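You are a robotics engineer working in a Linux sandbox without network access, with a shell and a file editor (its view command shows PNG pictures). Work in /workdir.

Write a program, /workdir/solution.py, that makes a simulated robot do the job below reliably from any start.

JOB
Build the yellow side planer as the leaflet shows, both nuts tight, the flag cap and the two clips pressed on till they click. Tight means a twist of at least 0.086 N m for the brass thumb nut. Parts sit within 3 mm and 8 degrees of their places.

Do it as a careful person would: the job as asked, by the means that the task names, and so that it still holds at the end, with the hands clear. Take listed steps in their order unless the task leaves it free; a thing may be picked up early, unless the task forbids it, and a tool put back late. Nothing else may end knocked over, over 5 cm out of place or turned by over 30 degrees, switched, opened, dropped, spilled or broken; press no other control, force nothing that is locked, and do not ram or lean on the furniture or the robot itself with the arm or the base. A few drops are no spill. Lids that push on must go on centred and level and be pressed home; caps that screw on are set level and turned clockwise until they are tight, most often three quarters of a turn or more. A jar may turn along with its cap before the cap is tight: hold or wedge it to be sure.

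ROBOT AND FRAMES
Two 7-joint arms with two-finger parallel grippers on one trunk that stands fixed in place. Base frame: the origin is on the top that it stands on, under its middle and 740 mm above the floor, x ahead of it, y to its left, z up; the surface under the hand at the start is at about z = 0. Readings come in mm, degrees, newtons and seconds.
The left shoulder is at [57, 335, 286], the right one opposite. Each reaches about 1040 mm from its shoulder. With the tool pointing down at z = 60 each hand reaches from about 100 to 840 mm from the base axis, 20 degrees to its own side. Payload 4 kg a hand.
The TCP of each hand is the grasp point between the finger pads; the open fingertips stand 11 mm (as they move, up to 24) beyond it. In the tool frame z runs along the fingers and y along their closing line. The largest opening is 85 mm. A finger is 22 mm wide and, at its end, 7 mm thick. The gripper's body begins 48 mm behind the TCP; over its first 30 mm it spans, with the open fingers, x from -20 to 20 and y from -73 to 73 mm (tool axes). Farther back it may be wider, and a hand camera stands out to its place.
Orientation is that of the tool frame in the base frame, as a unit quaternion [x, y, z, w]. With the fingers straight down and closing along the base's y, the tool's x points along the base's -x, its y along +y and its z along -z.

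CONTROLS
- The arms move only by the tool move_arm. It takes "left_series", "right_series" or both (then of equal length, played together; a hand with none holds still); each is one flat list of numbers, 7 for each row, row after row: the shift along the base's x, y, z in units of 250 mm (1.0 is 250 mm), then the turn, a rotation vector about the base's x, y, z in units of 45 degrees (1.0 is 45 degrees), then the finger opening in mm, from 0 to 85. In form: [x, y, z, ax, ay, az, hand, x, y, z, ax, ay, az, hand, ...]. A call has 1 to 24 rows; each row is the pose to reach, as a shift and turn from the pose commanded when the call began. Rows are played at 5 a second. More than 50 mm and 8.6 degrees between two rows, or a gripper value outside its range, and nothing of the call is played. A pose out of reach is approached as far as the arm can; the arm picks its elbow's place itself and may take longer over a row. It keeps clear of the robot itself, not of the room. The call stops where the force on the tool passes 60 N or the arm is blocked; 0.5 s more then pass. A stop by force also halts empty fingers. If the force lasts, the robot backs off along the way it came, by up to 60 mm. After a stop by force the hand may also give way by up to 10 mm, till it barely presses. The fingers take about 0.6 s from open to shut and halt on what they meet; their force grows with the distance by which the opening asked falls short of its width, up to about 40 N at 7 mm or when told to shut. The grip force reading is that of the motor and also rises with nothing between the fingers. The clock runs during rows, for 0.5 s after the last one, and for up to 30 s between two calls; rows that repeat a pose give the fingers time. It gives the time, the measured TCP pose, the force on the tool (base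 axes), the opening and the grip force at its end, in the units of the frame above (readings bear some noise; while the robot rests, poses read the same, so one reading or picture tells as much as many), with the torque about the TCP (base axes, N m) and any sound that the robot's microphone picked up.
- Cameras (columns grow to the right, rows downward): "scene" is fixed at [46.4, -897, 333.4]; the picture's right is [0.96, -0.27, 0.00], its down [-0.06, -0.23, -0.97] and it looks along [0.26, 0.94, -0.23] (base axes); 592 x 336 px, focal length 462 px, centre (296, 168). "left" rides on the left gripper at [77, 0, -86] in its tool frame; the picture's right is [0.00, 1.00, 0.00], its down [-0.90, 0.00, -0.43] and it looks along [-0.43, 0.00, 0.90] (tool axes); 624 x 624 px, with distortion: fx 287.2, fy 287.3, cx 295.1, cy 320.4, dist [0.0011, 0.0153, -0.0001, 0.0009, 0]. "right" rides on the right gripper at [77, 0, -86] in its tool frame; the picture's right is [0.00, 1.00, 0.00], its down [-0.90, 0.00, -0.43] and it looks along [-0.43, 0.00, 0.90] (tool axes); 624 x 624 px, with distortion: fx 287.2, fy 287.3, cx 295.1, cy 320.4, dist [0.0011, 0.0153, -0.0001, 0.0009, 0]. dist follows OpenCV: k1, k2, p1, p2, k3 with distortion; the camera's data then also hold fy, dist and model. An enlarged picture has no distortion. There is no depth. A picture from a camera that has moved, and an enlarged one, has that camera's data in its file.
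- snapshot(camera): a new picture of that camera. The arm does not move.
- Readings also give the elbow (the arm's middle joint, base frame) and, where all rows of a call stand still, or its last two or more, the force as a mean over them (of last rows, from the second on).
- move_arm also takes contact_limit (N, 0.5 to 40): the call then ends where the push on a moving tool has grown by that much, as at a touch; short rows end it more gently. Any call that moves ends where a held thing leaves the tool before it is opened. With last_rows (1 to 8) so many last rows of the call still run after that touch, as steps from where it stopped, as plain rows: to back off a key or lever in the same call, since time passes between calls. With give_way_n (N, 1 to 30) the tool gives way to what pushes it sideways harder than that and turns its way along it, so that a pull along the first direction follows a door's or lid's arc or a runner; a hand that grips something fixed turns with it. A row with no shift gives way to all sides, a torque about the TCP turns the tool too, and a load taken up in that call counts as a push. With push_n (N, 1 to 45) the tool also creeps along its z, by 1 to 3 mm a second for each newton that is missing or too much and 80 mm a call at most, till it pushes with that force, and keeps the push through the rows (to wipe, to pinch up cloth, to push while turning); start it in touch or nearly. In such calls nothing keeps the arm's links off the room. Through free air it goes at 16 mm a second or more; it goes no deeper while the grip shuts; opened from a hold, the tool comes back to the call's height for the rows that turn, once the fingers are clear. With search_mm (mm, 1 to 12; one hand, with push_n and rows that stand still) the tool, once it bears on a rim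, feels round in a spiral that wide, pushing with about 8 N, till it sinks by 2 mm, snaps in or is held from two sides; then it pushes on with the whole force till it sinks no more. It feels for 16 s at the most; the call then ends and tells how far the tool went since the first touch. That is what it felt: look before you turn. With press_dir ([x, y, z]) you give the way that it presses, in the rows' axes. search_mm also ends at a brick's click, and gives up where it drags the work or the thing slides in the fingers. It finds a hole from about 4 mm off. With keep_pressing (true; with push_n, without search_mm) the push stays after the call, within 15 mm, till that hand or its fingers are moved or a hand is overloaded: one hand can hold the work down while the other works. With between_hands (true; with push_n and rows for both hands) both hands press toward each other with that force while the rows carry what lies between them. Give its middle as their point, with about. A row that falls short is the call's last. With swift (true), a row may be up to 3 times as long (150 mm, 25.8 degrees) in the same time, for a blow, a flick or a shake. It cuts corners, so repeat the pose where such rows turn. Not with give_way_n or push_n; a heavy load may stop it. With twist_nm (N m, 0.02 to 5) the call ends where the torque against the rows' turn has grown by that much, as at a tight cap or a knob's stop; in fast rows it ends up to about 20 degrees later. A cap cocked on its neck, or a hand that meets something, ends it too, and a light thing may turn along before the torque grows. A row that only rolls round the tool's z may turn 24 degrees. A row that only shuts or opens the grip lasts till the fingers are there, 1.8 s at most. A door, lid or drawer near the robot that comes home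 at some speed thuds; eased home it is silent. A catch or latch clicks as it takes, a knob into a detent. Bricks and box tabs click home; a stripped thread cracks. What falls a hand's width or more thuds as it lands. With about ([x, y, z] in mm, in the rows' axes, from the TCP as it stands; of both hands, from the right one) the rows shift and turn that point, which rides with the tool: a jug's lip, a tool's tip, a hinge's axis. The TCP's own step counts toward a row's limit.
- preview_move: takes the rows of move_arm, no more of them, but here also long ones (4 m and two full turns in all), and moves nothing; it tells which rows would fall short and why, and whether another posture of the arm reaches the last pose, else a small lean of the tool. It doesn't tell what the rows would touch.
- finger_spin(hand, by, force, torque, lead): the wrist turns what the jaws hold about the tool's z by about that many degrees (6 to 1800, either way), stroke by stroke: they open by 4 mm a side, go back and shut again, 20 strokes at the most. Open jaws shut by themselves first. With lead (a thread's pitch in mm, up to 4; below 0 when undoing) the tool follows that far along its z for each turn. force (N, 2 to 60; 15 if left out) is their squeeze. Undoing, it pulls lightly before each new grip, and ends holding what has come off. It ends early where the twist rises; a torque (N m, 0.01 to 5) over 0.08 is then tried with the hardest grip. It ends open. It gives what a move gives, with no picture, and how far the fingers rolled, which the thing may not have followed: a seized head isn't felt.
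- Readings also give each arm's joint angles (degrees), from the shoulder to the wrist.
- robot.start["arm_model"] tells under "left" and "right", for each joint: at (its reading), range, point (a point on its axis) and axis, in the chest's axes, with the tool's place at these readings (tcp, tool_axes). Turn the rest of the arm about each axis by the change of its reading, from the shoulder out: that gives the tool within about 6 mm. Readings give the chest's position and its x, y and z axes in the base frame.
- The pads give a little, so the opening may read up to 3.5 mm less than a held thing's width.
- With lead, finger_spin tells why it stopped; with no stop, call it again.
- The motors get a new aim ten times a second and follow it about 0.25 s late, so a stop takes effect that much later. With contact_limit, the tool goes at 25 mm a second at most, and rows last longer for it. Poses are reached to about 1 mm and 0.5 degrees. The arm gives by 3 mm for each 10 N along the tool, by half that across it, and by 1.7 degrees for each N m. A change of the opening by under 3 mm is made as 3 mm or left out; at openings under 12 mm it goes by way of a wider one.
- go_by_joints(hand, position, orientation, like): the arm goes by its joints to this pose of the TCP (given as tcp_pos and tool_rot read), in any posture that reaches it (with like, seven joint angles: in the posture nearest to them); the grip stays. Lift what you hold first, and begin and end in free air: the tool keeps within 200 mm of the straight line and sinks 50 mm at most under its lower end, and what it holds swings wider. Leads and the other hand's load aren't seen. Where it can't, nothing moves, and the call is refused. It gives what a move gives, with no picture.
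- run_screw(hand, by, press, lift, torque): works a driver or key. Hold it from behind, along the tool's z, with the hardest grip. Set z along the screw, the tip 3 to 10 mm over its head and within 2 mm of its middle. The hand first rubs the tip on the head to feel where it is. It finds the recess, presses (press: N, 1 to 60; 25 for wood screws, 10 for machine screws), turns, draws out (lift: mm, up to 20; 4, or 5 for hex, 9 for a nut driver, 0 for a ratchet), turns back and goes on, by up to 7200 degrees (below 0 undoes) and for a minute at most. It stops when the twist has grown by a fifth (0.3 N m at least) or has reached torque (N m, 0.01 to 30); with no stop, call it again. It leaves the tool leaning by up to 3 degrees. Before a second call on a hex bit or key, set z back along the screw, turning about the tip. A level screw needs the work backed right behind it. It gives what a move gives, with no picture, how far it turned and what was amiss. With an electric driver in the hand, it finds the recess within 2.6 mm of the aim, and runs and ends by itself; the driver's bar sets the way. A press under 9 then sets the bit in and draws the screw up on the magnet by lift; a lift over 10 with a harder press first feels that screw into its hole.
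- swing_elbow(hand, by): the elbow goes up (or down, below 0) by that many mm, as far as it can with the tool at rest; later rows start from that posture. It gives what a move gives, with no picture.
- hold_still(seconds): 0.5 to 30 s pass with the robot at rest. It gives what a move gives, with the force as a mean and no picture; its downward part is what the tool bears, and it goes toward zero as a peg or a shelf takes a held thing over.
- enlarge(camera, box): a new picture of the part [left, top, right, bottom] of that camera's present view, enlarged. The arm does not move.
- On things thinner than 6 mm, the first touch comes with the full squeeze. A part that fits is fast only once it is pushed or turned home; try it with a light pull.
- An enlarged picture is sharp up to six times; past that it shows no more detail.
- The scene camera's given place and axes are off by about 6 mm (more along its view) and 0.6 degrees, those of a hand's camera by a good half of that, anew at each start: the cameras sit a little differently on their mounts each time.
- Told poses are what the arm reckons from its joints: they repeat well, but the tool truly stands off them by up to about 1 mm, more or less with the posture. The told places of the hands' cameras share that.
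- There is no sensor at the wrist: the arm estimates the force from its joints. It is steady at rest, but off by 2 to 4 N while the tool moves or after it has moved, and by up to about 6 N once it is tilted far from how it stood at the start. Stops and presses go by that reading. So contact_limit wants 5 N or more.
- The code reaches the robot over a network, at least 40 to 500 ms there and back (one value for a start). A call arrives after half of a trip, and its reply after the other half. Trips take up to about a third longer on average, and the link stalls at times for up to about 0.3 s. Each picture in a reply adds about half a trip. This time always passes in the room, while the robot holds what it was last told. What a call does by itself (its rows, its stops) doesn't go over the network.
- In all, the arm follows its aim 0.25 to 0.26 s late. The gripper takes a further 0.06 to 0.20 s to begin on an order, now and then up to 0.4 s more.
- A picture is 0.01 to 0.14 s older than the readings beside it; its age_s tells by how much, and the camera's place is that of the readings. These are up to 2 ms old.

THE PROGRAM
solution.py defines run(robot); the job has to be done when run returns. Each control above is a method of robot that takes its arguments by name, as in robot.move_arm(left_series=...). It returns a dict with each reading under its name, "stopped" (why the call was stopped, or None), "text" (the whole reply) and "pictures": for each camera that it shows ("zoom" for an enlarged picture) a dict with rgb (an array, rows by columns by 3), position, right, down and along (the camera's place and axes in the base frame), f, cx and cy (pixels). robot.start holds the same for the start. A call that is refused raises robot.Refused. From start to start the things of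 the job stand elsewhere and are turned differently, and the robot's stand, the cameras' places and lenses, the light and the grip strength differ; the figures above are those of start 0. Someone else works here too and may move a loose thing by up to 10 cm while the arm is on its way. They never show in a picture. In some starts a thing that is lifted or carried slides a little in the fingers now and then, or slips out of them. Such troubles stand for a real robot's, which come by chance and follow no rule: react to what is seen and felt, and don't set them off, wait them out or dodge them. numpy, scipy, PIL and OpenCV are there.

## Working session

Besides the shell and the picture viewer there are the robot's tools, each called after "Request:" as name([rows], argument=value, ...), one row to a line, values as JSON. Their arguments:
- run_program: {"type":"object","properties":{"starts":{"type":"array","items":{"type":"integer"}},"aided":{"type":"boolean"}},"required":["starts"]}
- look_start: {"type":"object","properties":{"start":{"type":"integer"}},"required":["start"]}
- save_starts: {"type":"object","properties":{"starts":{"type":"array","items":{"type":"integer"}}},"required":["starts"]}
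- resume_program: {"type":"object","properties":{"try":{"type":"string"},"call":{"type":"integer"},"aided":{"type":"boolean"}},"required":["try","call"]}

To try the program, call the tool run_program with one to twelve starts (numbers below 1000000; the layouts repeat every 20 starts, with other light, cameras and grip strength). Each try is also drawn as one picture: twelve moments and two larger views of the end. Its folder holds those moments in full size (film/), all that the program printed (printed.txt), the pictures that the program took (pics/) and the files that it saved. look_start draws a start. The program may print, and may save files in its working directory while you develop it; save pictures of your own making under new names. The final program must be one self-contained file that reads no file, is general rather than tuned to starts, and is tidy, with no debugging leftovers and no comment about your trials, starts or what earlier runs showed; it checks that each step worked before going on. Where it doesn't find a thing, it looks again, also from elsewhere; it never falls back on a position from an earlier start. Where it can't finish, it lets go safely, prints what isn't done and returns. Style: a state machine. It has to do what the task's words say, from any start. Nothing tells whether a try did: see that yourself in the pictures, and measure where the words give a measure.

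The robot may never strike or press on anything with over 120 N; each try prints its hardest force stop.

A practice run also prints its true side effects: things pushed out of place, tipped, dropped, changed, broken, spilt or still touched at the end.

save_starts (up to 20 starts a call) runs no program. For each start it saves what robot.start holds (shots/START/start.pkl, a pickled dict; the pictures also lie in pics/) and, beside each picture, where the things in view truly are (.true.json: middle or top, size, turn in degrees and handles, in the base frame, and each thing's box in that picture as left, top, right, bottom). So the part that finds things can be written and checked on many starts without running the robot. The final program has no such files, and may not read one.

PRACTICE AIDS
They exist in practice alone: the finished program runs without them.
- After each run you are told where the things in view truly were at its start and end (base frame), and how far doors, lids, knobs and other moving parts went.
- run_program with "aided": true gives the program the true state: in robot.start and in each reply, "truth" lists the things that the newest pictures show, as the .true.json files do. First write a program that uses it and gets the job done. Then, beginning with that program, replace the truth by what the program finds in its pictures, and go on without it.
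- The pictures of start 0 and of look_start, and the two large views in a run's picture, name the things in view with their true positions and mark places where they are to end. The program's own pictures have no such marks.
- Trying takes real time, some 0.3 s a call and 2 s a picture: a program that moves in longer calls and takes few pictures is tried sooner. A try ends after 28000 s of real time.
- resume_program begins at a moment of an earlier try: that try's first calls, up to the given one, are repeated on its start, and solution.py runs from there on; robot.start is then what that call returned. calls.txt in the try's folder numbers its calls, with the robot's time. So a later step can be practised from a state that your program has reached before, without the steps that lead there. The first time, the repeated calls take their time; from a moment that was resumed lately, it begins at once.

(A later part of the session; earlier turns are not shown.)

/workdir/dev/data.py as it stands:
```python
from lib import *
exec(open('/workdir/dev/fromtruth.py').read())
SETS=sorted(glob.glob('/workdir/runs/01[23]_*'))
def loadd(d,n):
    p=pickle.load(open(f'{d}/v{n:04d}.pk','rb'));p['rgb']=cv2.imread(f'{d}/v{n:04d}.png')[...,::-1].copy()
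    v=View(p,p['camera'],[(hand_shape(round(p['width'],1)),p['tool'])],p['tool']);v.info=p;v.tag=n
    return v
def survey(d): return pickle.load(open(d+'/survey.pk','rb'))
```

Request:
run_program(starts=[200,201,202,203,204,205,206,207,208,209,210,211])

```text
start 200: the program ran to its end; ended at 1205 s after 465 calls; force stops 0; side effects: none; picture: runs/040_start200/film.png
truly, at the start (base frame, mm): ballast slug middle [163.0, 206.0, 9.0], turned -47.0 degrees; ballast slug middle [190.0, 150.0, 9.0], turned -174.0 degrees; ballast slug middle [196.0, 221.0, 9.0], turned 10.0 degrees; ballast slug middle [282.0, 214.0, 27.0], turned 62.0 degrees; short foam float middle [335.0, 300.0, 27.0], turned -90.0 degrees; long foam float middle [335.0, 180.0, 27.0], turned -90.0 degrees; planer cover middle [448.0, 211.0, 33.0], turned 89.0 degrees; tow arm middle [472.0, -8.0, 48.0], turned -37.0 degrees; tail bracket middle [494.0, -303.0, 34.0], turned 34.0 degrees; strike flag middle [376.0, -294.0, 31.0], turned -180.0 degrees; red release clip middle [214.0, -39.0, 25.0], turned 115.0 degrees; blue release clip middle [283.0, -398.0, 25.0], turned 159.0 degrees; brass thumb nut middle [413.0, -118.0, 25.0], turned -87.0 degrees; brass thumb nut middle [212.0, -125.0, 25.0], turned 116.0 degrees; planer leaflet middle [638.0, -43.0, 133.0], turned -90.0 degrees; planer hull middle [330.0, -40.0, 39.0], turned -90.0 degrees
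truly, at the end (base frame, mm): ballast slug middle [298.0, -129.0, 31.0], turned -171.0 degrees; ballast slug middle [300.0, 21.0, 31.0], turned 8.0 degrees; ballast slug middle [298.0, -79.0, 31.0], turned 60.0 degrees; short foam float middle [344.0, 25.0, 31.0], turned -91.0 degrees; long foam float middle [342.0, -77.0, 31.0], turned -91.0 degrees; planer cover middle [330.0, -39.0, 47.0], turned -91.0 degrees; tow arm middle [344.0, 9.0, 74.0], turned -90.0 degrees; tail bracket middle [342.0, -130.0, 60.0], turned -91.0 degrees; strike flag middle [391.0, -79.0, 48.0], turned -91.0 degrees; red release clip middle [344.0, 29.0, 116.0], turned 89.0 degrees; blue release clip middle [342.0, -112.0, 88.0], turned 88.0 degrees; brass thumb nut middle [342.0, -147.0, 57.0], turned -104.0 degrees; brass thumb nut middle [344.0, -9.0, 57.0], turned 84.0 degrees; flag cap middle [338.0, -59.0, 60.0], turned 162.0 degrees
GRASP: the fingers did not shut on the long foam float
The planer is built.
calls 465 pics 144 real 2937s cpu 80s

start 201: the program ran to its end; ended at 458 s after 263 calls; force stops 0; side effects: none; picture: runs/040_start201/film.png
truly, at the start (base frame, mm): ballast slug middle [319.0, 222.0, 27.0], turned -146.0 degrees; ballast slug middle [382.0, 238.0, 27.0], turned 179.0 degrees; ballast slug middle [272.0, 219.0, 27.0], turned -54.0 degrees; ballast slug middle [387.0, 270.0, 27.0], turned 113.0 degrees; short foam float middle [335.0, 350.0, 27.0], turned -90.0 degrees; long foam float middle [167.0, 275.0, 9.0], turned -108.0 degrees; planer cover middle [455.0, 255.0, 33.0], turned -90.0 degrees; tow arm middle [465.0, -63.0, 48.0], turned 58.0 degrees; tail bracket middle [509.0, -350.0, 34.0], turned 93.0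 degrees; strike flag middle [377.0, -244.0, 31.0], turned -180.0 degrees; red release clip middle [198.0, -248.0, 18.0], turned -97.0 degrees; blue release clip middle [167.0, -292.0, 7.0], turned -87.0 degrees; brass thumb nut middle [415.0, 44.0, 25.0], turned 72.0 degrees; brass thumb nut middle [195.0, -57.0, 7.0], turned -10.0 degrees; flag cap middle [200.0, -132.0, 6.0], turned -107.0 degrees; planer leaflet middle [627.0, 0.0, 133.0], turned -89.0 degrees
truly, at the end (base frame, mm): ballast slug middle [299.0, 21.0, 31.0], turned -147.0 degrees; ballast slug middle [299.0, -79.0, 31.0], turned -174.0 degrees; ballast slug middle [298.0, 71.0, 31.0], turned -54.0 degrees; ballast slug middle [298.0, -29.0, 31.0], turned 112.0 degrees; short foam float middle [342.0, 76.0, 31.0], turned -90.0 degrees; long foam float middle [343.0, -27.0, 31.0], turned -90.0 degrees; planer cover middle [373.0, 34.0, 52.0], turned -91.0 degrees; tow arm middle [465.0, -63.0, 48.0], turned 58.0 degrees; tail bracket middle [509.0, -350.0, 34.0], turned 93.0 degrees; strike flag middle [377.0, -244.0, 31.0], turned -180.0 degrees; red release clip middle [198.0, -248.0, 18.0], turned -97.0 degrees; blue release clip middle [167.0, -292.0, 7.0], turned -87.0 degrees; brass thumb nut middle [421.0, 44.0, 25.0], turned 71.0 degrees; brass thumb nut middle [195.0, -57.0, 7.0], turned -10.0 degrees; flag cap middle [200.0, -132.0, 6.0], turned -107.0 degrees
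GRASP: the left arm was stopped: stopped in row 4 (left hand): the held thing left the tool; the commanded pose is now the measured one
INSERT: the hull is not seen where it was
INSERT: the hull is not seen where it was
INSERT: the hull is not seen where it was
INSERT: the hull is not seen where it was
INSERT: the hull is not seen where it was
INSERT: the hull is not seen where it was
INSERT: the hull is not seen where it was
INSERT: the hull is not seen where it was
INSERT: the hull is not seen where it was
INSERT: the hull is not seen where it was
Not done: cover, tow arm, tail bracket, thumb nut, thumb nut, flag, flag cap, red clip, blue clip
calls 263 pics 113 real 911s cpu 62s

start 202: the program ran to its end; ended at 2807 s after 860 calls; force stops 0; side effects: none; picture: runs/040_start202/film.png
truly, at the start (base frame, mm): ballast slug middle [316.0, 235.0, 27.0], turned 55.0 degrees; ballast slug middle [135.0, 206.0, 9.0], turned -176.0 degrees; ballast slug middle [121.0, 242.0, 9.0], turned 23.0 degrees; ballast slug middle [117.0, 209.0, 9.0], turned 3.0 degrees; short foam float middle [129.0, 122.0, 9.0], turned -163.0 degrees; long foam float middle [286.0, 148.0, 27.0], turned 113.0 degrees; planer cover middle [405.0, 155.0, 33.0], turned -90.0 degrees; tow arm middle [446.0, -279.0, 48.0], turned -91.0 degrees; tail bracket middle [450.0, -396.0, 34.0], turned -37.0 degrees; strike flag middle [327.0, -344.0, 31.0], turned -180.0 degrees; red release clip middle [134.0, -161.0, 7.0], turned -106.0 degrees; blue release clip middle [176.0, -424.0, 25.0], turned -132.0 degrees; brass thumb nut middle [374.0, -200.0, 25.0], turned 14.0 degrees; brass thumb nut middle [112.0, -255.0, 7.0], turned 137.0 degrees; flag cap middle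 [179.0, -239.0, 24.0], turned 109.0 degrees; planer leaflet middle [575.0, -90.0, 133.0], turned -90.0 degrees
truly, at the end (base frame, mm): ballast slug middle [249.0, -180.0, 31.0], turned 51.0 degrees; ballast slug middle [249.0, -129.0, 31.0], turned -177.0 degrees; ballast slug middle [71.0, 274.0, 7.0], turned 154.0 degrees; ballast slug middle [249.0, -79.0, 31.0], turned 1.0 degrees; short foam float middle [129.0, 122.0, 9.0], turned -163.0 degrees; long foam float middle [286.0, 148.0, 27.0], turned 113.0 degrees; planer cover middle [405.0, 155.0, 33.0], turned -90.0 degrees; tow arm middle [446.0, -279.0, 48.0], turned -91.0 degrees; tail bracket middle [450.0, -396.0, 34.0], turned -37.0 degrees; strike flag middle [327.0, -344.0, 31.0], turned -180.0 degrees; red release clip middle [134.0, -161.0, 7.0], turned -106.0 degrees; blue release clip middle [176.0, -424.0, 25.0], turned -132.0 degrees; brass thumb nut middle [374.0, -200.0, 25.0], turned 14.0 degrees; brass thumb nut middle [112.0, -255.0, 7.0], turned 137.0 degrees; flag cap middle [179.0, -239.0, 24.0], turned 109.0 degrees
CARRY: the right arm was stopped: stopped in row 5 (right hand): the held thing left the tool; the commanded pose is now the measured one
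== NO PLAN slug 29s
== RAKE None 31s
== NO PLAN slug 30s
CHOOSE: the slug lies where no hand can take it
== NO PLAN slug 43s
== RAKE None 38s
== NO PLAN slug 47s
CHOOSE: the slug lies where no hand can take it
== NO PLAN slug 28s
== RAKE None 31s
== NO PLAN slug 31s
CHOOSE: the slug lies where no hand can take it
== NO PLAN slug 44s
== RAKE None 39s
== NO PLAN slug 48s
CHOOSE: the slug lies where no hand can take it
== NO PLAN slug 41s
== RAKE None 34s
== NO PLAN slug 42s
CHOOSE: the slug lies where no hand can take it
== NO PLAN slug 37s
== RAKE None 32s
== NO PLAN slug 42s
CHOOSE: the slug lies where no hand can take it
== NO PLAN slug 48s
== RAKE None 42s
== NO PLAN slug 53s
CHOOSE: the slug lies where no hand can take it
== NO PLAN slug 43s
== RAKE None 36s
== NO PLAN slug 47s
CHOOSE: the slug lies where no hand can take it
CHOOSE: no slug is to be seen
== NO PLAN slug 35s
== RAKE None 39s
== NO PLAN slug 39s
CHOOSE: the slug lies where no hand can take it
Not done: slug, long foam float, short foam float, cover, tow arm, tail bracket, thumb nut, thumb nut, flag, flag cap, red clip, blue clip
calls 860 pics 579 real 5305s cpu 1746s

start 203: the program ran to its end; ended at 1232 s after 531 calls; force stops 0; side effects: none; picture: runs/040_start203/film.png
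truly, at the start (base frame, mm): ballast slug middle [336.0, 299.0, 27.0], turned -156.0 degrees; short foam float middle [285.0, 300.0, 27.0], turned -90.0 degrees; long foam float middle [285.0, 180.0, 27.0], turned -90.0 degrees; planer cover middle [405.0, 205.0, 33.0], turned -90.0 degrees; tow arm middle [437.0, -161.0, 48.0], turned -98.0 degrees; tail bracket middle [441.0, -310.0, 34.0], turned 43.0 degrees; strike flag middle [327.0, -294.0, 31.0], turned -180.0 degrees; red release clip middle [149.0, -71.0, 18.0], turned -95.0 degrees; blue release clip middle [221.0, -340.0, 25.0], turned -23.0 degrees; brass thumb nut middle [397.0, -144.0, 25.0], turned -143.0 degrees; brass thumb nut middle [204.0, -145.0, 25.0], turned 1.0 degrees; flag cap middle [277.0, -267.0, 24.0], turned 136.0 degrees; planer leaflet middle [574.0, -44.0, 133.0], turned -90.0 degrees; planer hull middle [280.0, -40.0, 39.0], turned -90.0 degrees; planer project board middle [310.0, -40.0, 14.0], turned -90.0 degrees
truly, at the end (base frame, mm): ballast slug middle [249.0, -130.0, 31.0], turned -150.0 degrees; short foam float middle [293.0, 25.0, 31.0], turned 0.0 degrees; long foam float middle [292.0, -78.0, 31.0], turned -90.0 degrees; planer cover middle [279.0, -41.0, 47.0], turned -90.0 degrees; tow arm middle [292.0, 8.0, 74.0], turned -88.0 degrees; tail bracket middle [292.0, -131.0, 60.0], turned -89.0 degrees; strike flag middle [341.0, -80.0, 48.0], turned -91.0 degrees; red release clip middle [291.0, 27.0, 116.0], turned -90.0 degrees; blue release clip middle [292.0, -113.0, 88.0], turned 91.0 degrees; brass thumb nut middle [293.0, -10.0, 57.0], turned -154.0 degrees; brass thumb nut middle [293.0, -148.0, 57.0], turned -9.0 degrees
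GRASP: the left arm was stopped: stopped in row 3 (left hand): the held thing left the tool; the commanded pose is now the measured one
The planer is built.
calls 531 pics 158 real 3281s cpu 116s

start 204: the program ran to its end; ended at 1309 s after 530 calls; force stops 0; side effects: none; picture: runs/040_start204/film.png
truly, at the start (base frame, mm): ballast slug middle [168.0, 150.0, 9.0], turned -2.0 degrees; ballast slug middle [273.0, 238.0, 27.0], turned 59.0 degrees; ballast slug middle [211.0, 276.0, 27.0], turned -62.0 degrees; ballast slug middle [152.0, 217.0, 9.0], turned -84.0 degrees; short foam float middle [335.0, 300.0, 27.0], turned -90.0 degrees; long foam float middle [335.0, 180.0, 27.0], turned -90.0 degrees; planer cover middle [455.0, 205.0, 33.0], turned -90.0 degrees; tow arm middle [321.0, -199.0, 48.0], turned -4.0 degrees; tail bracket middle [315.0, -346.0, 34.0], turned -60.0 degrees; strike flag middle [377.0, -294.0, 31.0], turned -180.0 degrees; red release clip middle [178.0, -275.0, 7.0], turned 137.0 degrees; blue release clip middle [193.0, -380.0, 16.0], turned -117.0 degrees; brass thumb nut middle [400.0, 11.0, 25.0], turned -171.0 degrees; brass thumb nut middle [224.0, -164.0, 25.0], turned -176.0 degrees; flag cap middle [245.0, -196.0, 24.0], turned -54.0 degrees; planer hull middle [330.0, -40.0, 39.0], turned -90.0 degrees
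truly, at the end (base frame, mm): short foam float middle [343.0, 26.0, 31.0], turned -90.0 degrees; long foam float middle [343.0, -76.0, 31.0], turned -90.0 degrees; planer cover middle [329.0, -39.0, 47.0], turned -90.0 degrees; tow arm middle [343.0, 9.0, 74.0], turned -91.0 degrees; tail bracket middle [342.0, -129.0, 60.0], turned -91.0 degrees; strike flag middle [391.0, -78.0, 48.0], turned -90.0 degrees; red release clip middle [343.0, 29.0, 116.0], turned -90.0 degrees; blue release clip middle [343.0, -111.0, 88.0], turned 90.0 degrees; brass thumb nut middle [343.0, -9.0, 57.0], turned -136.0 degrees; brass thumb nut middle [342.0, -147.0, 57.0], turned 164.0 degrees; flag cap middle [337.0, -59.0, 60.0], turned -48.0 degrees
GRASP: the fingers did not shut on the slug
CARRY: the left arm was stopped: stopped in row 17 (left hand): the held thing left the tool; the commanded pose is now the measured one
APPROACH: the blue clip is not where it was seen
The planer is built.
calls 530 pics 168 real 3032s cpu 94s

start 205: the program ran to its end; ended at 1290 s after 518 calls; force stops 0; side effects: none; picture: runs/040_start205/film.png
truly, at the start (base frame, mm): ballast slug middle [384.0, 283.0, 27.0], turned 97.0 degrees; ballast slug middle [180.0, 300.0, 9.0], turned -161.0 degrees; ballast slug middle [355.0, 204.0, 27.0], turned -2.0 degrees; ballast slug middle [242.0, 319.0, 27.0], turned 128.0 degrees; short foam float middle [151.0, 186.0, 9.0], turned 10.0 degrees; long foam float middle [258.0, 198.0, 27.0], turned -179.0 degrees; planer cover middle [455.0, 255.0, 33.0], turned -90.0 degrees; tow arm middle [479.0, -161.0, 48.0], turned -73.0 degrees; tail bracket middle [494.0, -246.0, 34.0], turned -165.0 degrees; strike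 flag middle [377.0, -244.0, 31.0], turned -180.0 degrees; red release clip middle [237.0, -49.0, 25.0], turned -130.0 degrees; blue release clip middle [150.0, -337.0, 7.0], turned 162.0 degrees; brass thumb nut middle [448.0, -18.0, 25.0], turned 57.0 degrees; brass thumb nut middle [183.0, -94.0, 7.0], turned -51.0 degrees; flag cap middle [201.0, -247.0, 6.0], turned -35.0 degrees; planer hull middle [330.0, 10.0, 39.0], turned -90.0 degrees
truly, at the end (base frame, mm): ballast slug middle [299.0, -29.0, 31.0], turned 102.0 degrees; ballast slug middle [299.0, 71.0, 31.0], turned -164.0 degrees; ballast slug middle [299.0, -80.0, 31.0], turned -3.0 degrees; ballast slug middle [299.0, 21.0, 31.0], turned 134.0 degrees; short foam float middle [344.0, 76.0, 31.0], turned 90.0 degrees; long foam float middle [343.0, -27.0, 31.0], turned -90.0 degrees; planer cover middle [330.0, 11.0, 47.0], turned -90.0 degrees; tow arm middle [343.0, 59.0, 74.0], turned -88.0 degrees; tail bracket middle [343.0, -80.0, 60.0], turned -90.0 degrees; strike flag middle [392.0, -28.0, 48.0], turned -90.0 degrees; red release clip middle [342.0, 78.0, 116.0], turned 90.0 degrees; blue release clip middle [343.0, -61.0, 88.0], turned -89.0 degrees; brass thumb nut middle [343.0, 41.0, 57.0], turned 41.0 degrees; brass thumb nut middle [343.0, -97.0, 57.0], turned -73.0 degrees
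GRASP: the fingers did not shut on the slug
GRASP: the right arm was stopped: stopped in row 3 (right hand): the held thing left the tool; the commanded pose is now the measured one
== RAKE right c6.7 lean 50 by [ 45.  -77.9] 25s
The planer is built.
calls 518 pics 154 real 2953s cpu 146s

start 206: the program ran to its end; ended at 1301 s after 500 calls; force stops 0; side effects: none; picture: runs/040_start206/film.png
truly, at the start (base frame, mm): ballast slug middle [380.0, 139.0, 27.0], turned 95.0 degrees; ballast slug middle [177.0, 100.0, 9.0], turned -95.0 degrees; ballast slug middle [237.0, 138.0, 27.0], turned -166.0 degrees; ballast slug middle [316.0, 236.0, 27.0], turned -167.0 degrees; short foam float middle [171.0, 163.0, 9.0], turned 51.0 degrees; long foam float middle [335.0, 130.0, 27.0], turned -90.0 degrees; planer cover middle [455.0, 155.0, 33.0], turned -90.0 degrees; tow arm middle [452.0, -104.0, 48.0], turned -13.0 degrees; tail bracket middle [441.0, -397.0, 34.0], turned 62.0 degrees; strike flag middle [377.0, -344.0, 31.0], turned -180.0 degrees; red release clip middle [193.0, -249.0, 8.0], turned -117.0 degrees; blue release clip middle [291.0, -399.0, 25.0], turned 73.0 degrees; brass thumb nut middle [470.0, -241.0, 25.0], turned 72.0 degrees; brass thumb nut middle [177.0, -200.0, 7.0], turned 90.0 degrees; flag cap middle [151.0, -316.0, 6.0], turned -149.0 degrees; planer hull middle [330.0, -90.0, 39.0], turned -90.0 degrees
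truly, at the end (base frame, mm): ballast slug middle [301.0, -177.0, 31.0], turned 99.0 degrees; ballast slug middle [299.0, -76.0, 31.0], turned -169.0 degrees; ballast slug middle [299.0, -26.0, 31.0], turned -163.0 degrees; short foam float middle [343.0, -21.0, 31.0], turned 1.0 degrees; long foam float middle [345.0, -123.0, 31.0], turned -89.0 degrees; planer cover middle [331.0, -86.0, 47.0], turned -89.0 degrees; tow arm middle [344.0, -37.0, 74.0], turned -91.0 degrees; tail bracket middle [345.0, -176.0, 60.0], turned -90.0 degrees; strike flag middle [393.0, -124.0, 48.0], turned -90.0 degrees; red release clip middle [344.0, -17.0, 116.0], turned 90.0 degrees; blue release clip middle [345.0, -158.0, 88.0], turned -90.0 degrees; brass thumb nut middle [343.0, -56.0, 57.0], turned 65.0 degrees; brass thumb nut middle [345.0, -194.0, 57.0], turned 68.0 degrees; flag cap middle [339.0, -106.0, 60.0], turned 156.0 degrees
GRASP: the right arm was stopped: stopped in row 3 (right hand): the held thing left the tool; the commanded pose is now the measured one
== RAKE left c2.1 lean 10 by [-23.3  86.9] 2s
The planer is built.
calls 500 pics 152 real 3230s cpu 91s

start 207: the program ran to its end; ended at 1233 s after 537 calls; force stops 0; side effects: none; picture: runs/040_start207/film.png
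truly, at the start (base frame, mm): ballast slug middle [291.0, 239.0, 27.0], turned -79.0 degrees; ballast slug middle [340.0, 195.0, 27.0], turned 29.0 degrees; long foam float middle [333.0, 335.0, 27.0], turned 103.0 degrees; planer cover middle [455.0, 255.0, 33.0], turned -90.0 degrees; tow arm middle [425.0, -44.0, 48.0], turned 56.0 degrees; tail bracket middle [499.0, -284.0, 34.0], turned -17.0 degrees; strike flag middle [377.0, -244.0, 31.0], turned -180.0 degrees; red release clip middle [168.0, -31.0, 7.0], turned 112.0 degrees; blue release clip middle [288.0, -330.0, 25.0], turned -81.0 degrees; brass thumb nut middle [492.0, -129.0, 25.0], turned -7.0 degrees; flag cap middle [214.0, -10.0, 24.0], turned -63.0 degrees; planer leaflet middle [636.0, -6.0, 133.0], turned -90.0 degrees; planer hull middle [330.0, 10.0, 39.0], turned -90.0 degrees; planer project board middle [360.0, 10.0, 14.0], turned -90.0 degrees
truly, at the end (base frame, mm): ballast slug middle [298.0, -28.0, 31.0], turned -80.0 degrees; ballast slug middle [297.0, -78.0, 31.0], turned 30.0 degrees; long foam float middle [342.0, -26.0, 31.0], turned 89.0 degrees; planer cover middle [330.0, 11.0, 47.0], turned -91.0 degrees; tow arm middle [344.0, 59.0, 74.0], turned -90.0 degrees; tail bracket middle [341.0, -80.0, 60.0], turned -91.0 degrees; strike flag middle [391.0, -29.0, 48.0], turned -92.0 degrees; red release clip middle [344.0, 79.0, 116.0], turned 87.0 degrees; blue release clip middle [342.0, -61.0, 88.0], turned -91.0 degrees; brass thumb nut middle [341.0, -97.0, 57.0], turned -25.0 degrees; brass thumb nut middle [344.0, 41.0, 57.0], turned 105.0 degrees; flag cap middle [338.0, -9.0, 60.0], turned -71.0 degrees
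GRASP: the fingers did not shut on the slug
CARRY: the left arm was stopped: stopped in row 16 (left hand): the held thing left the tool; the commanded pose is now the measured one
The planer is built.
calls 537 pics 166 real 3069s cpu 90s

start 208: the program ran to its end; ended at 1303 s after 505 calls; force stops 0; side effects: none; picture: runs/040_start208/film.png
truly, at the start (base frame, mm): ballast slug middle [277.0, 286.0, 27.0], turned -90.0 degrees; ballast slug middle [173.0, 262.0, 9.0], turned -23.0 degrees; ballast slug middle [152.0, 202.0, 9.0], turned 142.0 degrees; ballast slug middle [223.0, 281.0, 27.0], turned 178.0 degrees; short foam float middle [335.0, 300.0, 27.0], turned -90.0 degrees; long foam float middle [335.0, 180.0, 27.0], turned -90.0 degrees; planer cover middle [455.0, 205.0, 33.0], turned -90.0 degrees; tow arm middle [414.0, -159.0, 48.0], turned 98.0 degrees; tail bracket middle [298.0, -414.0, 34.0], turned 129.0 degrees; strike flag middle [376.0, -294.0, 31.0], turned -180.0 degrees; red release clip middle [251.0, -254.0, 25.0], turned -35.0 degrees; blue release clip middle [160.0, -380.0, 8.0], turned 131.0 degrees; brass thumb nut middle [325.0, -220.0, 25.0], turned -90.0 degrees; brass thumb nut middle [173.0, -204.0, 7.0], turned -178.0 degrees; flag cap middle [236.0, 22.0, 24.0], turned -148.0 degrees; planer leaflet middle [637.0, -63.0, 133.0], turned -91.0 degrees
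truly, at the end (base frame, mm): ballast slug middle [299.0, -129.0, 31.0], turned -86.0 degrees; ballast slug middle [299.0, 21.0, 31.0], turned -22.0 degrees; ballast slug middle [299.0, -79.0, 31.0], turned 138.0 degrees; ballast slug middle [299.0, -29.0, 31.0], turned -177.0 degrees; short foam float middle [344.0, 26.0, 31.0], turned -90.0 degrees; long foam float middle [344.0, -77.0, 31.0], turned -90.0 degrees; planer cover middle [330.0, -40.0, 47.0], turned -90.0 degrees; tow arm middle [344.0, 9.0, 74.0], turned -89.0 degrees; tail bracket middle [343.0, -130.0, 60.0], turned -91.0 degrees; strike flag middle [392.0, -79.0, 48.0], turned -91.0 degrees; red release clip middle [343.0, 28.0, 116.0], turned 90.0 degrees; blue release clip middle [343.0, -111.0, 88.0], turned -90.0 degrees; brass thumb nut middle [343.0, -9.0, 57.0], turned -103.0 degrees; brass thumb nut middle [343.0, -147.0, 57.0], turned 164.0 degrees; flag cap middle [338.0, -60.0, 60.0], turned -148.0 degrees
GRASP: the fingers did not shut on the slug
The planer is built.
calls 505 pics 163 real 2998s cpu 115s

start 209: the program ran to its end; ended at 1630 s after 585 calls; force stops 0; side effects: none; picture: runs/040_start209/film.png
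truly, at the start (base frame, mm): ballast slug middle [151.0, 306.0, 9.0], turned 55.0 degrees; ballast slug middle [188.0, 233.0, 9.0], turned -23.0 degrees; ballast slug middle [319.0, 186.0, 27.0], turned -43.0 degrees; ballast slug middle [214.0, 349.0, 27.0], turned -80.0 degrees; short foam float middle [335.0, 350.0, 27.0], turned -90.0 degrees; long foam float middle [335.0, 259.0, 27.0], turned -172.0 degrees; planer cover middle [455.0, 255.0, 33.0], turned -90.0 degrees; tow arm middle [489.0, -212.0, 48.0], turned -94.0 degrees; tail bracket middle [445.0, -328.0, 34.0], turned -146.0 degrees; strike flag middle [376.0, -244.0, 31.0], turned -180.0 degrees; red release clip middle [173.0, -1.0, 7.0], turned 19.0 degrees; blue release clip middle [221.0, -319.0, 25.0], turned -115.0 degrees; brass thumb nut middle [398.0, 19.0, 25.0], turned -5.0 degrees; brass thumb nut middle [166.0, -141.0, 7.0], turned 169.0 degrees; flag cap middle [183.0, 86.0, 6.0], turned 111.0 degrees; planer hull middle [330.0, 10.0, 39.0], turned -90.0 degrees
truly, at the end (base frame, mm): ballast slug middle [300.0, -81.0, 31.0], turned -47.0 degrees; short foam float middle [342.0, 75.0, 31.0], turned -89.0 degrees; long foam float middle [344.0, -27.0, 31.0], turned -89.0 degrees; planer cover middle [330.0, 10.0, 47.0], turned -89.0 degrees; tow arm middle [343.0, 59.0, 74.0], turned -92.0 degrees; tail bracket middle [344.0, -80.0, 60.0], turned -91.0 degrees; strike flag middle [392.0, -28.0, 48.0], turned -89.0 degrees; red release clip middle [344.0, 78.0, 116.0], turned -90.0 degrees; blue release clip middle [345.0, -62.0, 88.0], turned -89.0 degrees; brass thumb nut middle [344.0, -98.0, 57.0], turned -18.0 degrees; brass thumb nut middle [342.0, 40.0, 57.0], turned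 146.0 degrees; flag cap middle [338.0, -10.0, 60.0], turned 117.0 degrees
GRASP: the fingers did not shut on the slug
CARRY: the right arm was stopped: stopped in row 4 (right hand): the held thing left the tool; the commanded pose is now the measured one
The planer is built.
calls 585 pics 190 real 3700s cpu 233s

start 210: the program ran to its end; ended at 1328 s after 576 calls; force stops 0; side effects: none; picture: runs/040_start210/film.png
truly, at the start (base frame, mm): ballast slug middle [193.0, 242.0, 9.0], turned 179.0 degrees; ballast slug middle [201.0, 349.0, 9.0], turned -37.0 degrees; ballast slug middle [236.0, 338.0, 27.0], turned -180.0 degrees; ballast slug middle [201.0, 286.0, 9.0], turned 171.0 degrees; short foam float middle [306.0, 331.0, 27.0], turned 9.0 degrees; long foam float middle [321.0, 233.0, 27.0], turned -90.0 degrees; planer cover middle [450.0, 287.0, 33.0], turned 84.0 degrees; tow arm middle [487.0, 41.0, 48.0], turned 88.0 degrees; tail bracket middle [309.0, -314.0, 34.0], turned 81.0 degrees; strike flag middle [377.0, -244.0, 31.0], turned -180.0 degrees; red release clip middle [259.0, -56.0, 25.0], turned 140.0 degrees; blue release clip middle [199.0, -363.0, 8.0], turned -102.0 degrees; brass thumb nut middle [443.0, -76.0, 25.0], turned -27.0 degrees; brass thumb nut middle [261.0, -93.0, 25.0], turned -96.0 degrees; flag cap middle [182.0, -262.0, 6.0], turned 73.0 degrees; planer hull middle [330.0, 10.0, 39.0], turned -90.0 degrees
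truly, at the end (base frame, mm): ballast slug middle [299.0, -28.0, 31.0], turned -179.0 degrees; short foam float middle [343.0, 77.0, 31.0], turned 90.0 degrees; long foam float middle [343.0, -26.0, 31.0], turned -90.0 degrees; planer cover middle [330.0, 12.0, 47.0], turned -90.0 degrees; tow arm middle [344.0, 60.0, 74.0], turned -90.0 degrees; tail bracket middle [343.0, -79.0, 60.0], turned -90.0 degrees; strike flag middle [392.0, -27.0, 48.0], turned -90.0 degrees; red release clip middle [344.0, 80.0, 116.0], turned -90.0 degrees; blue release clip middle [343.0, -60.0, 88.0], turned 90.0 degrees; brass thumb nut middle [343.0, 41.0, 57.0], turned -36.0 degrees; brass thumb nut middle [343.0, -97.0, 57.0], turned -167.0 degrees; flag cap middle [338.0, -8.0, 60.0], turned 70.0 degrees
CARRY: the right arm was stopped: stopped in row 7 (right hand): the held thing left the tool; the commanded pose is now the measured one
== RAKE None 1s
GRASP: the left arm was stopped: stopped in row 2 (left hand): the held thing left the tool; the commanded pose is now the measured one
GRASP: the left arm was stopped: stopped in row 3 (left hand): the held thing left the tool; the commanded pose is now the measured one
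CARRY: the right arm was stopped: stopped in row 8 (right hand): the held thing left the tool; the commanded pose is now the measured one
GRASP: the fingers did not shut on the thumb nut
The planer is built.
calls 576 pics 167 real 3067s cpu 106s

start 211: the program ran to its end; ended at 1273 s after 475 calls; force stops 0; side effects: none; picture: runs/040_start211/film.png
truly, at the start (base frame, mm): ballast slug middle [198.0, 252.0, 9.0], turned 57.0 degrees; ballast slug middle [388.0, 284.0, 27.0], turned 21.0 degrees; ballast slug middle [174.0, 313.0, 9.0], turned 39.0 degrees; ballast slug middle [263.0, 285.0, 27.0], turned 69.0 degrees; short foam float middle [318.0, 342.0, 27.0], turned -173.0 degrees; long foam float middle [335.0, 230.0, 27.0], turned -90.0 degrees; planer cover middle [455.0, 255.0, 33.0], turned -90.0 degrees; tow arm middle [461.0, -181.0, 48.0], turned 26.0 degrees; tail bracket middle [504.0, -315.0, 34.0], turned 39.0 degrees; strike flag middle [376.0, -244.0, 31.0], turned -180.0 degrees; red release clip middle [240.0, -72.0, 25.0], turned 90.0 degrees; blue release clip middle [186.0, -329.0, 7.0], turned -139.0 degrees; brass thumb nut middle [459.0, 103.0, 25.0], turned 156.0 degrees; brass thumb nut middle [173.0, -197.0, 7.0], turned 65.0 degrees; flag cap middle [220.0, -226.0, 24.0], turned -122.0 degrees; planer leaflet middle [630.0, 4.0, 133.0], turned -89.0 degrees
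truly, at the end (base frame, mm): ballast slug middle [299.0, 72.0, 31.0], turned 61.0 degrees; ballast slug middle [297.0, -78.0, 31.0], turned 19.0 degrees; ballast slug middle [299.0, 22.0, 31.0], turned 43.0 degrees; ballast slug middle [298.0, -28.0, 31.0], turned 62.0 degrees; short foam float middle [344.0, 76.0, 31.0], turned 179.0 degrees; long foam float middle [343.0, -26.0, 31.0], turned -91.0 degrees; planer cover middle [330.0, 11.0, 47.0], turned -91.0 degrees; tow arm middle [344.0, 59.0, 74.0], turned -93.0 degrees; tail bracket middle [342.0, -79.0, 60.0], turned -92.0 degrees; strike flag middle [391.0, -28.0, 48.0], turned -91.0 degrees; red release clip middle [345.0, 79.0, 116.0], turned 89.0 degrees; blue release clip middle [343.0, -61.0, 88.0], turned -90.0 degrees; brass thumb nut middle [343.0, 41.0, 57.0], turned 132.0 degrees; brass thumb nut middle [341.0, -97.0, 57.0], turned 57.0 degrees; flag cap middle [338.0, -9.0, 60.0], turned -124.0 degrees
== RAKE right c3.9 lean 30 by [ -0. -90.] 7s
The planer is built.
calls 475 pics 141 real 3108s cpu 100s
```

```bash
cd /workdir && n=$(grep -n "== cover" runs/040_start201/log.txt | head -1 | cut -d: -f1); sed -n "$((n-12)),$((n+85))p" runs/040_start201/log.txt | cut -c1-190
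```

```text
[INSPECT #150 t286]
  #151 t288 move_a3 l  p[342.2  86.1 217.6] F[-0.5  1.2 -2.3] M[-0.2, -0.15, -0.13] w57.6 g0.1  
  #152 t302 go_by_ l  p[328.8  10.8 217.3] F[-0.7  2.1  1.2] M[-0.3, -0.08, -0.08] w57.6 g0.0 dq[-2.1 -0.2 -2.9 -0.2  1.2  0.3 -1.3] 
  #153 t303 move_a2 l  p[328.9  10.5 191.4] F[-0.7  2.5 -0.6] M[-0.41, -0.07, -0.08] w85.2 g0.1  
   base#154 d[ 0.5 -0.1 -0.2 -0.  -0.   0. ] s0.93/0.93 n382
   seat#155 slug d[ 0.3  0.4 -0.2 -0.1  0.3  0.1] s0.92/0.92 n69
   seat#156 slug d[-0.3  0.3 -0.3 -0.1  0.   0. ] s0.86/0.86 n68
   seat#157 slug d[ 0.2  0.6  0.  -0.6  0.6 -0. ] s0.85/0.85 n67
   seat#158 slug d[-0.4  0.4  0.  -0.7 -0.1 -0. ] s0.89/0.89 n68
   seat#159 long foam  d[-0.  -0.1  0.   0.3 -1.  -0.1] s0.99/0.99 n248
   seat#160 short foam d[-0.7  0.2  0.9  0.1 -0.6 -0.1] s0.98/0.98 n188
[CHOOSE #160 t303]
== cover[455.3 253.8  33.4] up[ 0. -0.  1.] l c0.5 lean 1/0 w10/22 g0.0   0s
[APPROACH #160 t303]
  #161 t306 move_a1 l  p[329.   10.4 191.6] F[-0.7  2.5 -0.6] M[-0.43, -0.07, -0.08] w22.3 g0.0  
  #162 t307 move_a1 l  p[329.3  10.8 217.2] F[-0.5  1.4  0.4] M[-0.28, -0.07, -0.1] w22.3 g0.0  
  #163 t310 go_by_ l  p[424.6 246.3 217.1] F[-1.6  2.6 -0.4] M[-0.43, -0.31, -0.08] w22.3 g0.0 dq[-0.7 -0.2 -0.7 -0.3  0.2  0.5 -0.3] 
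  #164 t312 move_a5 l  p[424.4 246.  113.8] F[ 0.4  0.9 -0.2] M[-0.23, 0.06, -0.01] w22.3 g0.1  
   confirm#165 cover[455.3 255.6  32.5] up[ 0. -0.  1.] s0.97 f0.98 v0.82 w2.01 d[-0.   1.8 -0.8  0.2  0.3  0.1]
[GRASP #165 t312]
  #166 t313 move_a1 l  p[425.3 247.6 103. ] F[-1.4  2.5  1.9] M[-0.43, -0.12, 0.02] w22.3 g0.1  
  #167 t316 move_a9 l {'contact_limit': 10.0} p[425.5 247.4  58.1] F[-2.2  2.7  0.3] M[-0.52, -0.37, -0.06] w22.3 g0.0  
   feel#167 free d[ 0.5 -0.3 -0.2 -0.1  0.1 -0.1] F[-2.2  2.7  0.3]
  #168 t316 move_a1 l  p[425.2 247.4  57.7] F[-2.   2.9 -0.2] M[-0.53, -0.39, -0.02] w10.0 g37.9  
  #169 t318 move_a4 l  p[424.8 247.6  83.7] F[-2.9  2.8 -1.8] M[-0.49, -0.42, -0.01] w0.0 g28.1  stopped in row 4 (left hand): the held thing left the tool; the commanded pose is now the mea
GRASP: the left arm was stopped: stopped in row 4 (left hand): the held thing left the tool; the commanded pose is now the measured one
[RECOVER #169 t318]
  #170 t319 move_a1 l  p[424.9 247.6  83.7] F[-2.9  2.8 -1.9] M[-0.5, -0.43, -0.01] w18.0 g0.0  
[SURVEY #170 t319]
  #171 t320 move_a4 l  p[424.8 247.3 217.3] F[-2.3  1.8 -0.3] M[-0.25, -0.3, -0.12] w18.0 g0.0  
  #172 t324 go_by_ l  p[284.5 149.6 395.9] F[-0.5  2.4  0.7] M[-0.3, 0.05, -0.04] w18.0 g0.0 dq[-0.6 -0.1 -0.9 -0.4  0.2  0.3 -0.4] 
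  #173 t326 move_a2 l  p[284.5 149.7 395.9] F[-0.5  2.4  0.8] M[-0.3, 0.05, -0.04] w85.2 g0.0  
   base#174 d[-0.1 -0.2  0.4  0.  -0.1  0. ] s0.96/0.92 n458
   id#176 cover[457.6 253.4  33.3] up[-0. -0.  1.] s0.98 f1.00 v1.00 w2.17 0.6s
   id#177 tow arm[465.3 -63.4  47.4] up[-0.  0.  1.] s0.90 f0.79 v1.00 w2.00 2.1s
  #178 t337 go_by_ l  p[342.7 432.  526.7] F[-0.8  0.9  1.1] M[-0.15, -0.02, -0.2] w85.2 g0.0 dq[ 0.8  0.2  0.6 -0.8  0.2  0.7 -0.1] 
  #179 t346 go_by_ r  p[ 284.8 -280.   395.7] F[ 1.  -0.8 -0.1] M[0.14, 0.03, 0.07] w85.2 g0.1 dq[-1.3  0.2 -0.9 -0.4 -0.3  0.3  0.3] 
   surveyed; missing {} clutter 1
[CHOOSE #180 t346]
== cover[457.6 253.4  33.3] up[-0. -0.  1.] l c0.5 lean 0/0 w10/22 g0.0   0s
[APPROACH #180 t346]
  #181 t347 move_a1 l  p[342.7 431.9 526.6] F[-0.8  1.   1.1] M[-0.15, -0.02, -0.2] w21.6 g0.1  
  #182 t356 go_by_ r  p[ 254.2 -558.8  525.6] F[ 1.3 -0.9 -1. ] M[0.25, 0.37, 0.04] w85.2 g0.1 dq[ 1.7  0.   1.3 -0.3  0.3  0.3 -0.3] 
  #183 t362 go_by_ l  p[428.2 245.9 217. ] F[-0.3  2.6  0.2] M[-0.32, -0.02, -0.15] w21.6 g0.0 dq[-1.8 -0.2 -2.1 -0.1  0.6  0.1 -0.7] 
  #184 t363 move_a5 l  p[427.1 246.  114.4] F[-1.5  1.2 -1.1] M[-0.27, -0.31, -0.19] w21.6 g0.0  
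   confirm#185 cover[457.4 254.6  33.3] up[ 0. -0.  1.] s0.93 f0.99 v0.85 w2.08 d[-0.1  1.2  0.  -0.1 -0.1  0.2]
[GRASP #185 t363]
  #186 t365 move_a1 l  p[427.4 247.  104.2] F[-1.6  0.9 -0.7] M[-0.18, -0.16, -0.08] w21.6 g0.1  
  #187 t367 move_a9 l {'contact_limit': 10.0} p[427.1 247.1  58.8] F[-0.1  0.9  0.3] M[-0.23, 0.09, -0.15] w21.6 g0.1  
   feel#187 free d[-0.1  0.1 -0.3 -0.1  0.1 -0.1] F[-0.1  0.9  0.3]
  #188 t368 move_a1 l  p[427.2 247.1  59.1] F[-0.2  0.4  1.6] M[-0.12, 0.04, -0.13] w7.9 g37.8  
  #189 t370 move_a4 l  p[427.5 246.6  83.8] F[-0.5  0.7 -1.7] M[-0.16, -0.1, -0.18] w7.9 g38.1  
[CARRY #189 t370]
   inhand#190 d[-0.2 -0.1  0.1  0.   0.  -0.2] s0.35 n192 w7.9 0.6s
  #191 t374 move_a18 l  p[299.4   2.9 116.2] F[-0.3  1.  -0.8] M[-0.14, -0.09, -0.05] w7.9 g37.8  
[INSERT #191 t374]
  #192 t376 move_a4 l  p[389.4   3.  146.2] F[ 0.5  3.4 -0.2] M[-0.5, 0.11, -0.05] w7.9 g37.0  
INSERT: the hull is not seen where it was
[RECOVER #195 t376]
  #196 t379 move_a4 l  p[389.5   2.7 171.8] F[-0.1  1.9 -1.7] M[-0.35, -0.17, -0.04] w7.9 g37.8  
[CARRY #196 t379]
   inhand#197 d[-0.8 -0.1 13.9  0.6 -0.9 -0.2] s0.52 n215 w7.9 0.6s
  #198 t382 move_a7 l  p[299.5   2.8 130.5] F[-1.1  0.8 -0.9] M[-0.29, -0.12, -0.06] w7.9 g38.7  
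[INSERT #198 t382]
  #199 t383 move_a4 l  p[389.7   2.4 160.3] F[-1.9  2.3 -2.1] M[-0.44, -0.17, -0.15] w7.9 g38.0  
INSERT: the hull is not seen where it was
[RECOVER #202 t383]
  #203 t386 move_a4 l  p[389.7   2.6 185.8] F[-3.9  2.2 -0.6] M[-0.33, -0.51, -0.02] w7.9 g38.1  
[CARRY #203 t386]
   inhand#204 d[ 0.7 -0.4  9.5  0.3 -1.  -0.1] s0.53 n235 w7.9 0.6s
  #205 t388 move_a7 l  p[298.6   0.6 139.5] F[-2.7  0.3 -0.7] M[-0.17, -0.39, -0.12] w7.9 g37.4  
[INSERT #205 t388]
  #206 t390 move_a4 l  p[389.5   0.8 169.3] F[-1.9  2.3 -0.9] M[-0.54, -0.29, -0.03] w7.9 g38.1  
INSERT: the hull is not seen where it was
[RECOVER #209 t390]
  #210 t393 move_a4 l  p[388.8   0.7 194.5] F[-0.9  2.6 -1. ] M[-0.34, -0.12, -0.14] w7.9 g37.6  
[CARRY #210 t393]
   inhand#211 d[-2.  -0.5 11.   1.2 -5.2  1.8] s0.56 n244 w7.9 0.6s
  #212 t396 move_a9 l  p[297.5  -5.3 148.2] F[-1.9  3.7 -1.5] M[-0.5, -0.36, -0.09] w7.9 g38.0  
[INSERT #212 t396]
  #213 t397 move_a4 l  p[388.9  -5.1 178.2] F[-2.5  0.6 -3.2] M[-0.09, -0.39, -0.29] w7.9 g37.4  
INSERT: the hull is not seen where it was
[RECOVER #216 t397]
  #217 t400 move_a4 l  p[387.9  -5.  204.1] F[-0.7  2.5 -1.8] M[-0.44, 0.03, -0.13] w7.9 g38.3  
[CARRY #217 t400]
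   inhand#218 d[ 0.  -0.3  0.4  0.1 -0.3 -0.8] s0.48 n243 w7.9 0.6s
  #219 t403 move_a8 l  p[297.1  -5.1 148.7] F[ 0.1  2.9 -2.1] M[-0.45, -0.07, -0.08] w7.9 g37.9  
[INSERT #219 t403]
  #220 t404 move_a4 l  p[387.4  -4.9 178.3] F[-0.8  2.3 -0.4] M[-0.37, -0.12, -0.15] w7.9 g37.6  
INSERT: the hull is not seen where it was
[RECOVER #223 t404]
  #224 t407 move_a4 l  p[387.3  -5.2 204.9] F[-1.7  2.8 -2.5] M[-0.54, -0.15, -0.3] w7.9 g37.5  
[CARRY #224 t407]
   inhand#225 d[ 0.  -0.3  0.3  0.1 -0.4 -0.5] s0.47 n244 w7.9 0.7s
  #226 t410 move_a8 l  p[297.7  -4.2 148.7] F[-2.3  2.6 -0.5] M[-0.56, -0.46, -0.18] w7.9 g37.9  
[INSERT #226 t410]
  #227 t412 move_a4 l  p[388.1  -4.9 178.7] F[-1.2  2.7  0.3] M[-0.64, -0.27, -0.09] w7.9 g37.9  
INSERT: the hull is not seen where it was
```

```bash
cd /workdir && grep -n "== \|^[A-Z_]*: " runs/040_start202/log.txt | cut -c1-170 | head -24; cat dev/m.py; cat dev/rp.py
```

```text
95:== slug[315.5 233.3  27. ] up[-0. -0.  1.] l c0.2 lean 0/0 w15/27 g0.0   21s
124:== slug[135.2 205.5   9. ] up[-0.  0.  1.] r c1.0 lean 10/10 w15/27 g0.0   19s
154:== slug[117.  207.5   9. ] up[ 0. -0.  1.] r c1.2 lean 10/10 w15/27 g0.0   19s
182:== slug[120.9 240.5   9. ] up[0. 0. 1.] r c2.4 lean 20/20 w15/27 g0.0   19s
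197:CARRY: the right arm was stopped: stopped in row 5 (right hand): the held thing left the tool; the commanded pose is now the measured one
263:== NO PLAN slug 29s
264:== RAKE None 31s
265:== NO PLAN slug 30s
266:CHOOSE: the slug lies where no hand can take it
331:== NO PLAN slug 43s
332:== RAKE None 38s
333:== NO PLAN slug 47s
334:CHOOSE: the slug lies where no hand can take it
378:== NO PLAN slug 28s
379:== RAKE None 31s
380:== NO PLAN slug 31s
381:CHOOSE: the slug lies where no hand can take it
442:== NO PLAN slug 44s
443:== RAKE None 39s
444:== NO PLAN slug 48s
445:CHOOSE: the slug lies where no hand can take it
509:== NO PLAN slug 41s
510:== RAKE None 34s
511:== NO PLAN slug 42s
import sys,glob,cv2,numpy as np
# dev/m.py size cols run:n,n,n run:n ...   (overlay if there is one, else the plain view); r suffix = raw
size,cols=int(sys.argv[1]),int(sys.argv[2]);ims=[]
for a in sys.argv[3:]:
    r,ns=a.split(':');d=glob.glob(f'/workdir/runs/{r}')[0]
    for n in ns.split(','):
        raw=n.endswith('r');n=int(n.rstrip('r'));o=[] if raw else sorted(glob.glob(f'{d}/o{n:04d}_*'))
        im=cv2.imread(o[0] if o else f'{d}/v{n:04d}.png')
        if not o: im=(255*(im/255.)**.6).astype('u1')
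        im=cv2.resize(im,(size,size),interpolation=cv2.INTER_AREA);cv2.putText(im,f'{d.split("start")[-1]}:{n}',(4,size-6),0,.5,(255,255,255),1);ims.append(im)
while len(ims)%cols: ims.append(ims[0]*0)
cv2.imwrite('/workdir/v/m.jpg',np.vstack([np.hstack(ims[k:k+cols]) for k in range(0,len(ims),cols)]),[1,88])
# offline replay of saved states and views
from data import *
import time,types,re
_src=open('/workdir/dev/dbg2.py').read(); _KS=PARTS+[HULL]; DBG={}
exec(_src[_src.index('def _load'):_src.index('def _stated')])
def rundir(r): return glob.glob(f'/workdir/runs/{r}')[0]
def setarm(arm,tool,joints,width):
    R=arm.link.readings; R[arm.name+'_tcp_pos']=tool[:3,3]-arm.offset; R[arm.name+'_tool_rot']=Rotation.from_matrix(tool[:3,:3]).as_quat()
    R[arm.name+'_joint angles']=joints; R[arm.name+'_grip_width']=width
def job_at(r,n,state='*'):
    d=rundir(r); s0=pickle.load(open(d+'/start0.pk','rb'))
    for h in ('left','right'): s0.update({h+'_tcp_pos':[0,0,0],h+'_tool_rot':[0,1,0,0],h+'_grip_width':85,h+'_joint angles':[0]*7,h+'_finger_force':30})
    job=Job(types.SimpleNamespace(start=s0)); f=[f for f in sorted(glob.glob(f'{d}/s[0-9]*_{state}.pk'),key=os.path.getmtime) if int(f.split('/')[-1][1:5])<=n][-1]
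    job.state=_load(job,pickle.load(open(f,'rb'))); job.dir=d
    return job
def use_view(job,n):
    v=loadd(job.dir,n); v.wood=v.info['wood']; arm=job.arms[v.info['arm']=='right']; setarm(arm,v.tool,v.info['joints'],v.info['width'])
    base=list(v.screens)
    def look(*a,**k): v.screens=list(base); return v
    arm.look=look; return arm,v
def loglines(r): return open(rundir(r)+'/log.txt').read().split('\n')
```

```bash
cd /workdir && python3 dev/m.py 500 3 040_start201:154,190,193,194,195,197 && grep -h "inhand" runs/03[6-9]*/log.txt runs/040*/log.txt | awk '$0 ~ / w(7|8|9|10)\.[0-9] /' | head -80 | cut -c1-100 | awk '{print}' | sed 's/.*\] s/s/' | tr '\n' ';' | cut -c1-3000
```

```text
s0.97 n220 w10.1 0.1s;s0.98 n219 w10.1 0.1s;s0.99 n197 w10.1 0.1s;s0.96 n211 w9.9 0.1s;s0.97 n211 w9.9 0.1s;s0.95 n199 w9.9 0.1s;s0.97 n183 w10.0 0.1s;s0.97 n184 w10.0 0.1s;s0.97 n163 w10.0 0.9s;s0.97 n168 w10.0 0.1s;s0.97 n166 w10.4 0.1s;s0.97 n164 w10.4 0.1s;s0.97 n211 w10.0 0.1s;s0.97 n211 w10.0 0.1s;s0.98 n198 w10.0 0.1s;s0.97 n181 w10.0 0.1s;s0.97 n178 w10.0 0.1s;s0.96 n180 w10.0 0.1s;s0.97 n157 w10.0 0.1s;s0.96 n192 w10.0 0.1s;s0.97 n192 w10.0 0.1s;s0.85 n168 w10.0 0.1s;s0.95 n168 w10.4 0.8s;s0.94 n169 w10.4 0.1s;s0.95 n169 w10.4 0.1s;s0.98 n199 w10.0 0.1s;s0.98 n200 w10.0 0.1s;s0.97 n181 w10.0 0.1s;s0.97 n184 w10.1 0.1s;s0.97 n184 w10.1 0.1s;s0.97 n170 w10.1 0.1s;s0.98 n168 w10.1 0.1s;s0.97 n199 w10.0 0.1s;s0.97 n198 w10.0 0.1s;s0.97 n182 w10.0 0.8s;s0.97 n173 w10.0 0.1s;s0.97 n170 w10.0 0.1s;s0.97 n170 w10.0 0.1s;s0.89 n194 w10.0 0.1s;s0.98 n209 w10.0 0.9s;s0.97 n184 w10.0 0.9s;s0.95 n186 w10.4 0.1s;s0.98 n187 w10.4 0.1s;s0.98 n190 w10.4 0.1s;s0.97 n186 w10.0 0.1s;s0.97 n186 w10.0 0.1s;s0.98 n172 w10.0 0.1s;s0.96 n200 w9.9 0.1s;s0.98 n200 w9.9 0.1s;s0.99 n177 w9.9 0.1s;s0.97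 n213 w10.1 0.1s;s0.97 n213 w10.1 0.1s;s0.98 n191 w10.1 0.1s;s0.96 n185 w9.9 0.1s;s0.98 n205 w9.9 0.8s;s0.99 n186 w9.9 0.1s;s0.94 n197 w10.1 0.1s;s0.98 n198 w10.1 0.1s;s0.99 n174 w10.1 0.1s;s0.97 n209 w10.0 0.1s;s0.97 n211 w10.0 0.1s;s0.98 n191 w10.0 0.1s;s0.96 n198 w10.0 0.1s;s0.97 n200 w10.0 0.1s;s0.98 n184 w10.0 0.1s;s0.97 n198 w9.9 0.1s;s0.98 n198 w9.9 0.1s;s0.99 n172 w9.9 0.1s;s0.98 n176 w9.9 0.1s;s0.97 n210 w9.9 0.1s;s0.98 n210 w9.9 0.1s;s0.98 n193 w9.9 0.1s;s0.95 n187 w10.0 0.1s;s0.96 n187 w10.0 0.1s;s0.98 n174 w10.0 0.1s;s0.96 n194 w9.9 0.1s;s0.97 n194 w9.9 0.1s;s0.98 n171 w9.9 0.1s;s0.94 n205 w9.9 0.1s;s0.97 n205 w9.9 0.1s;
```

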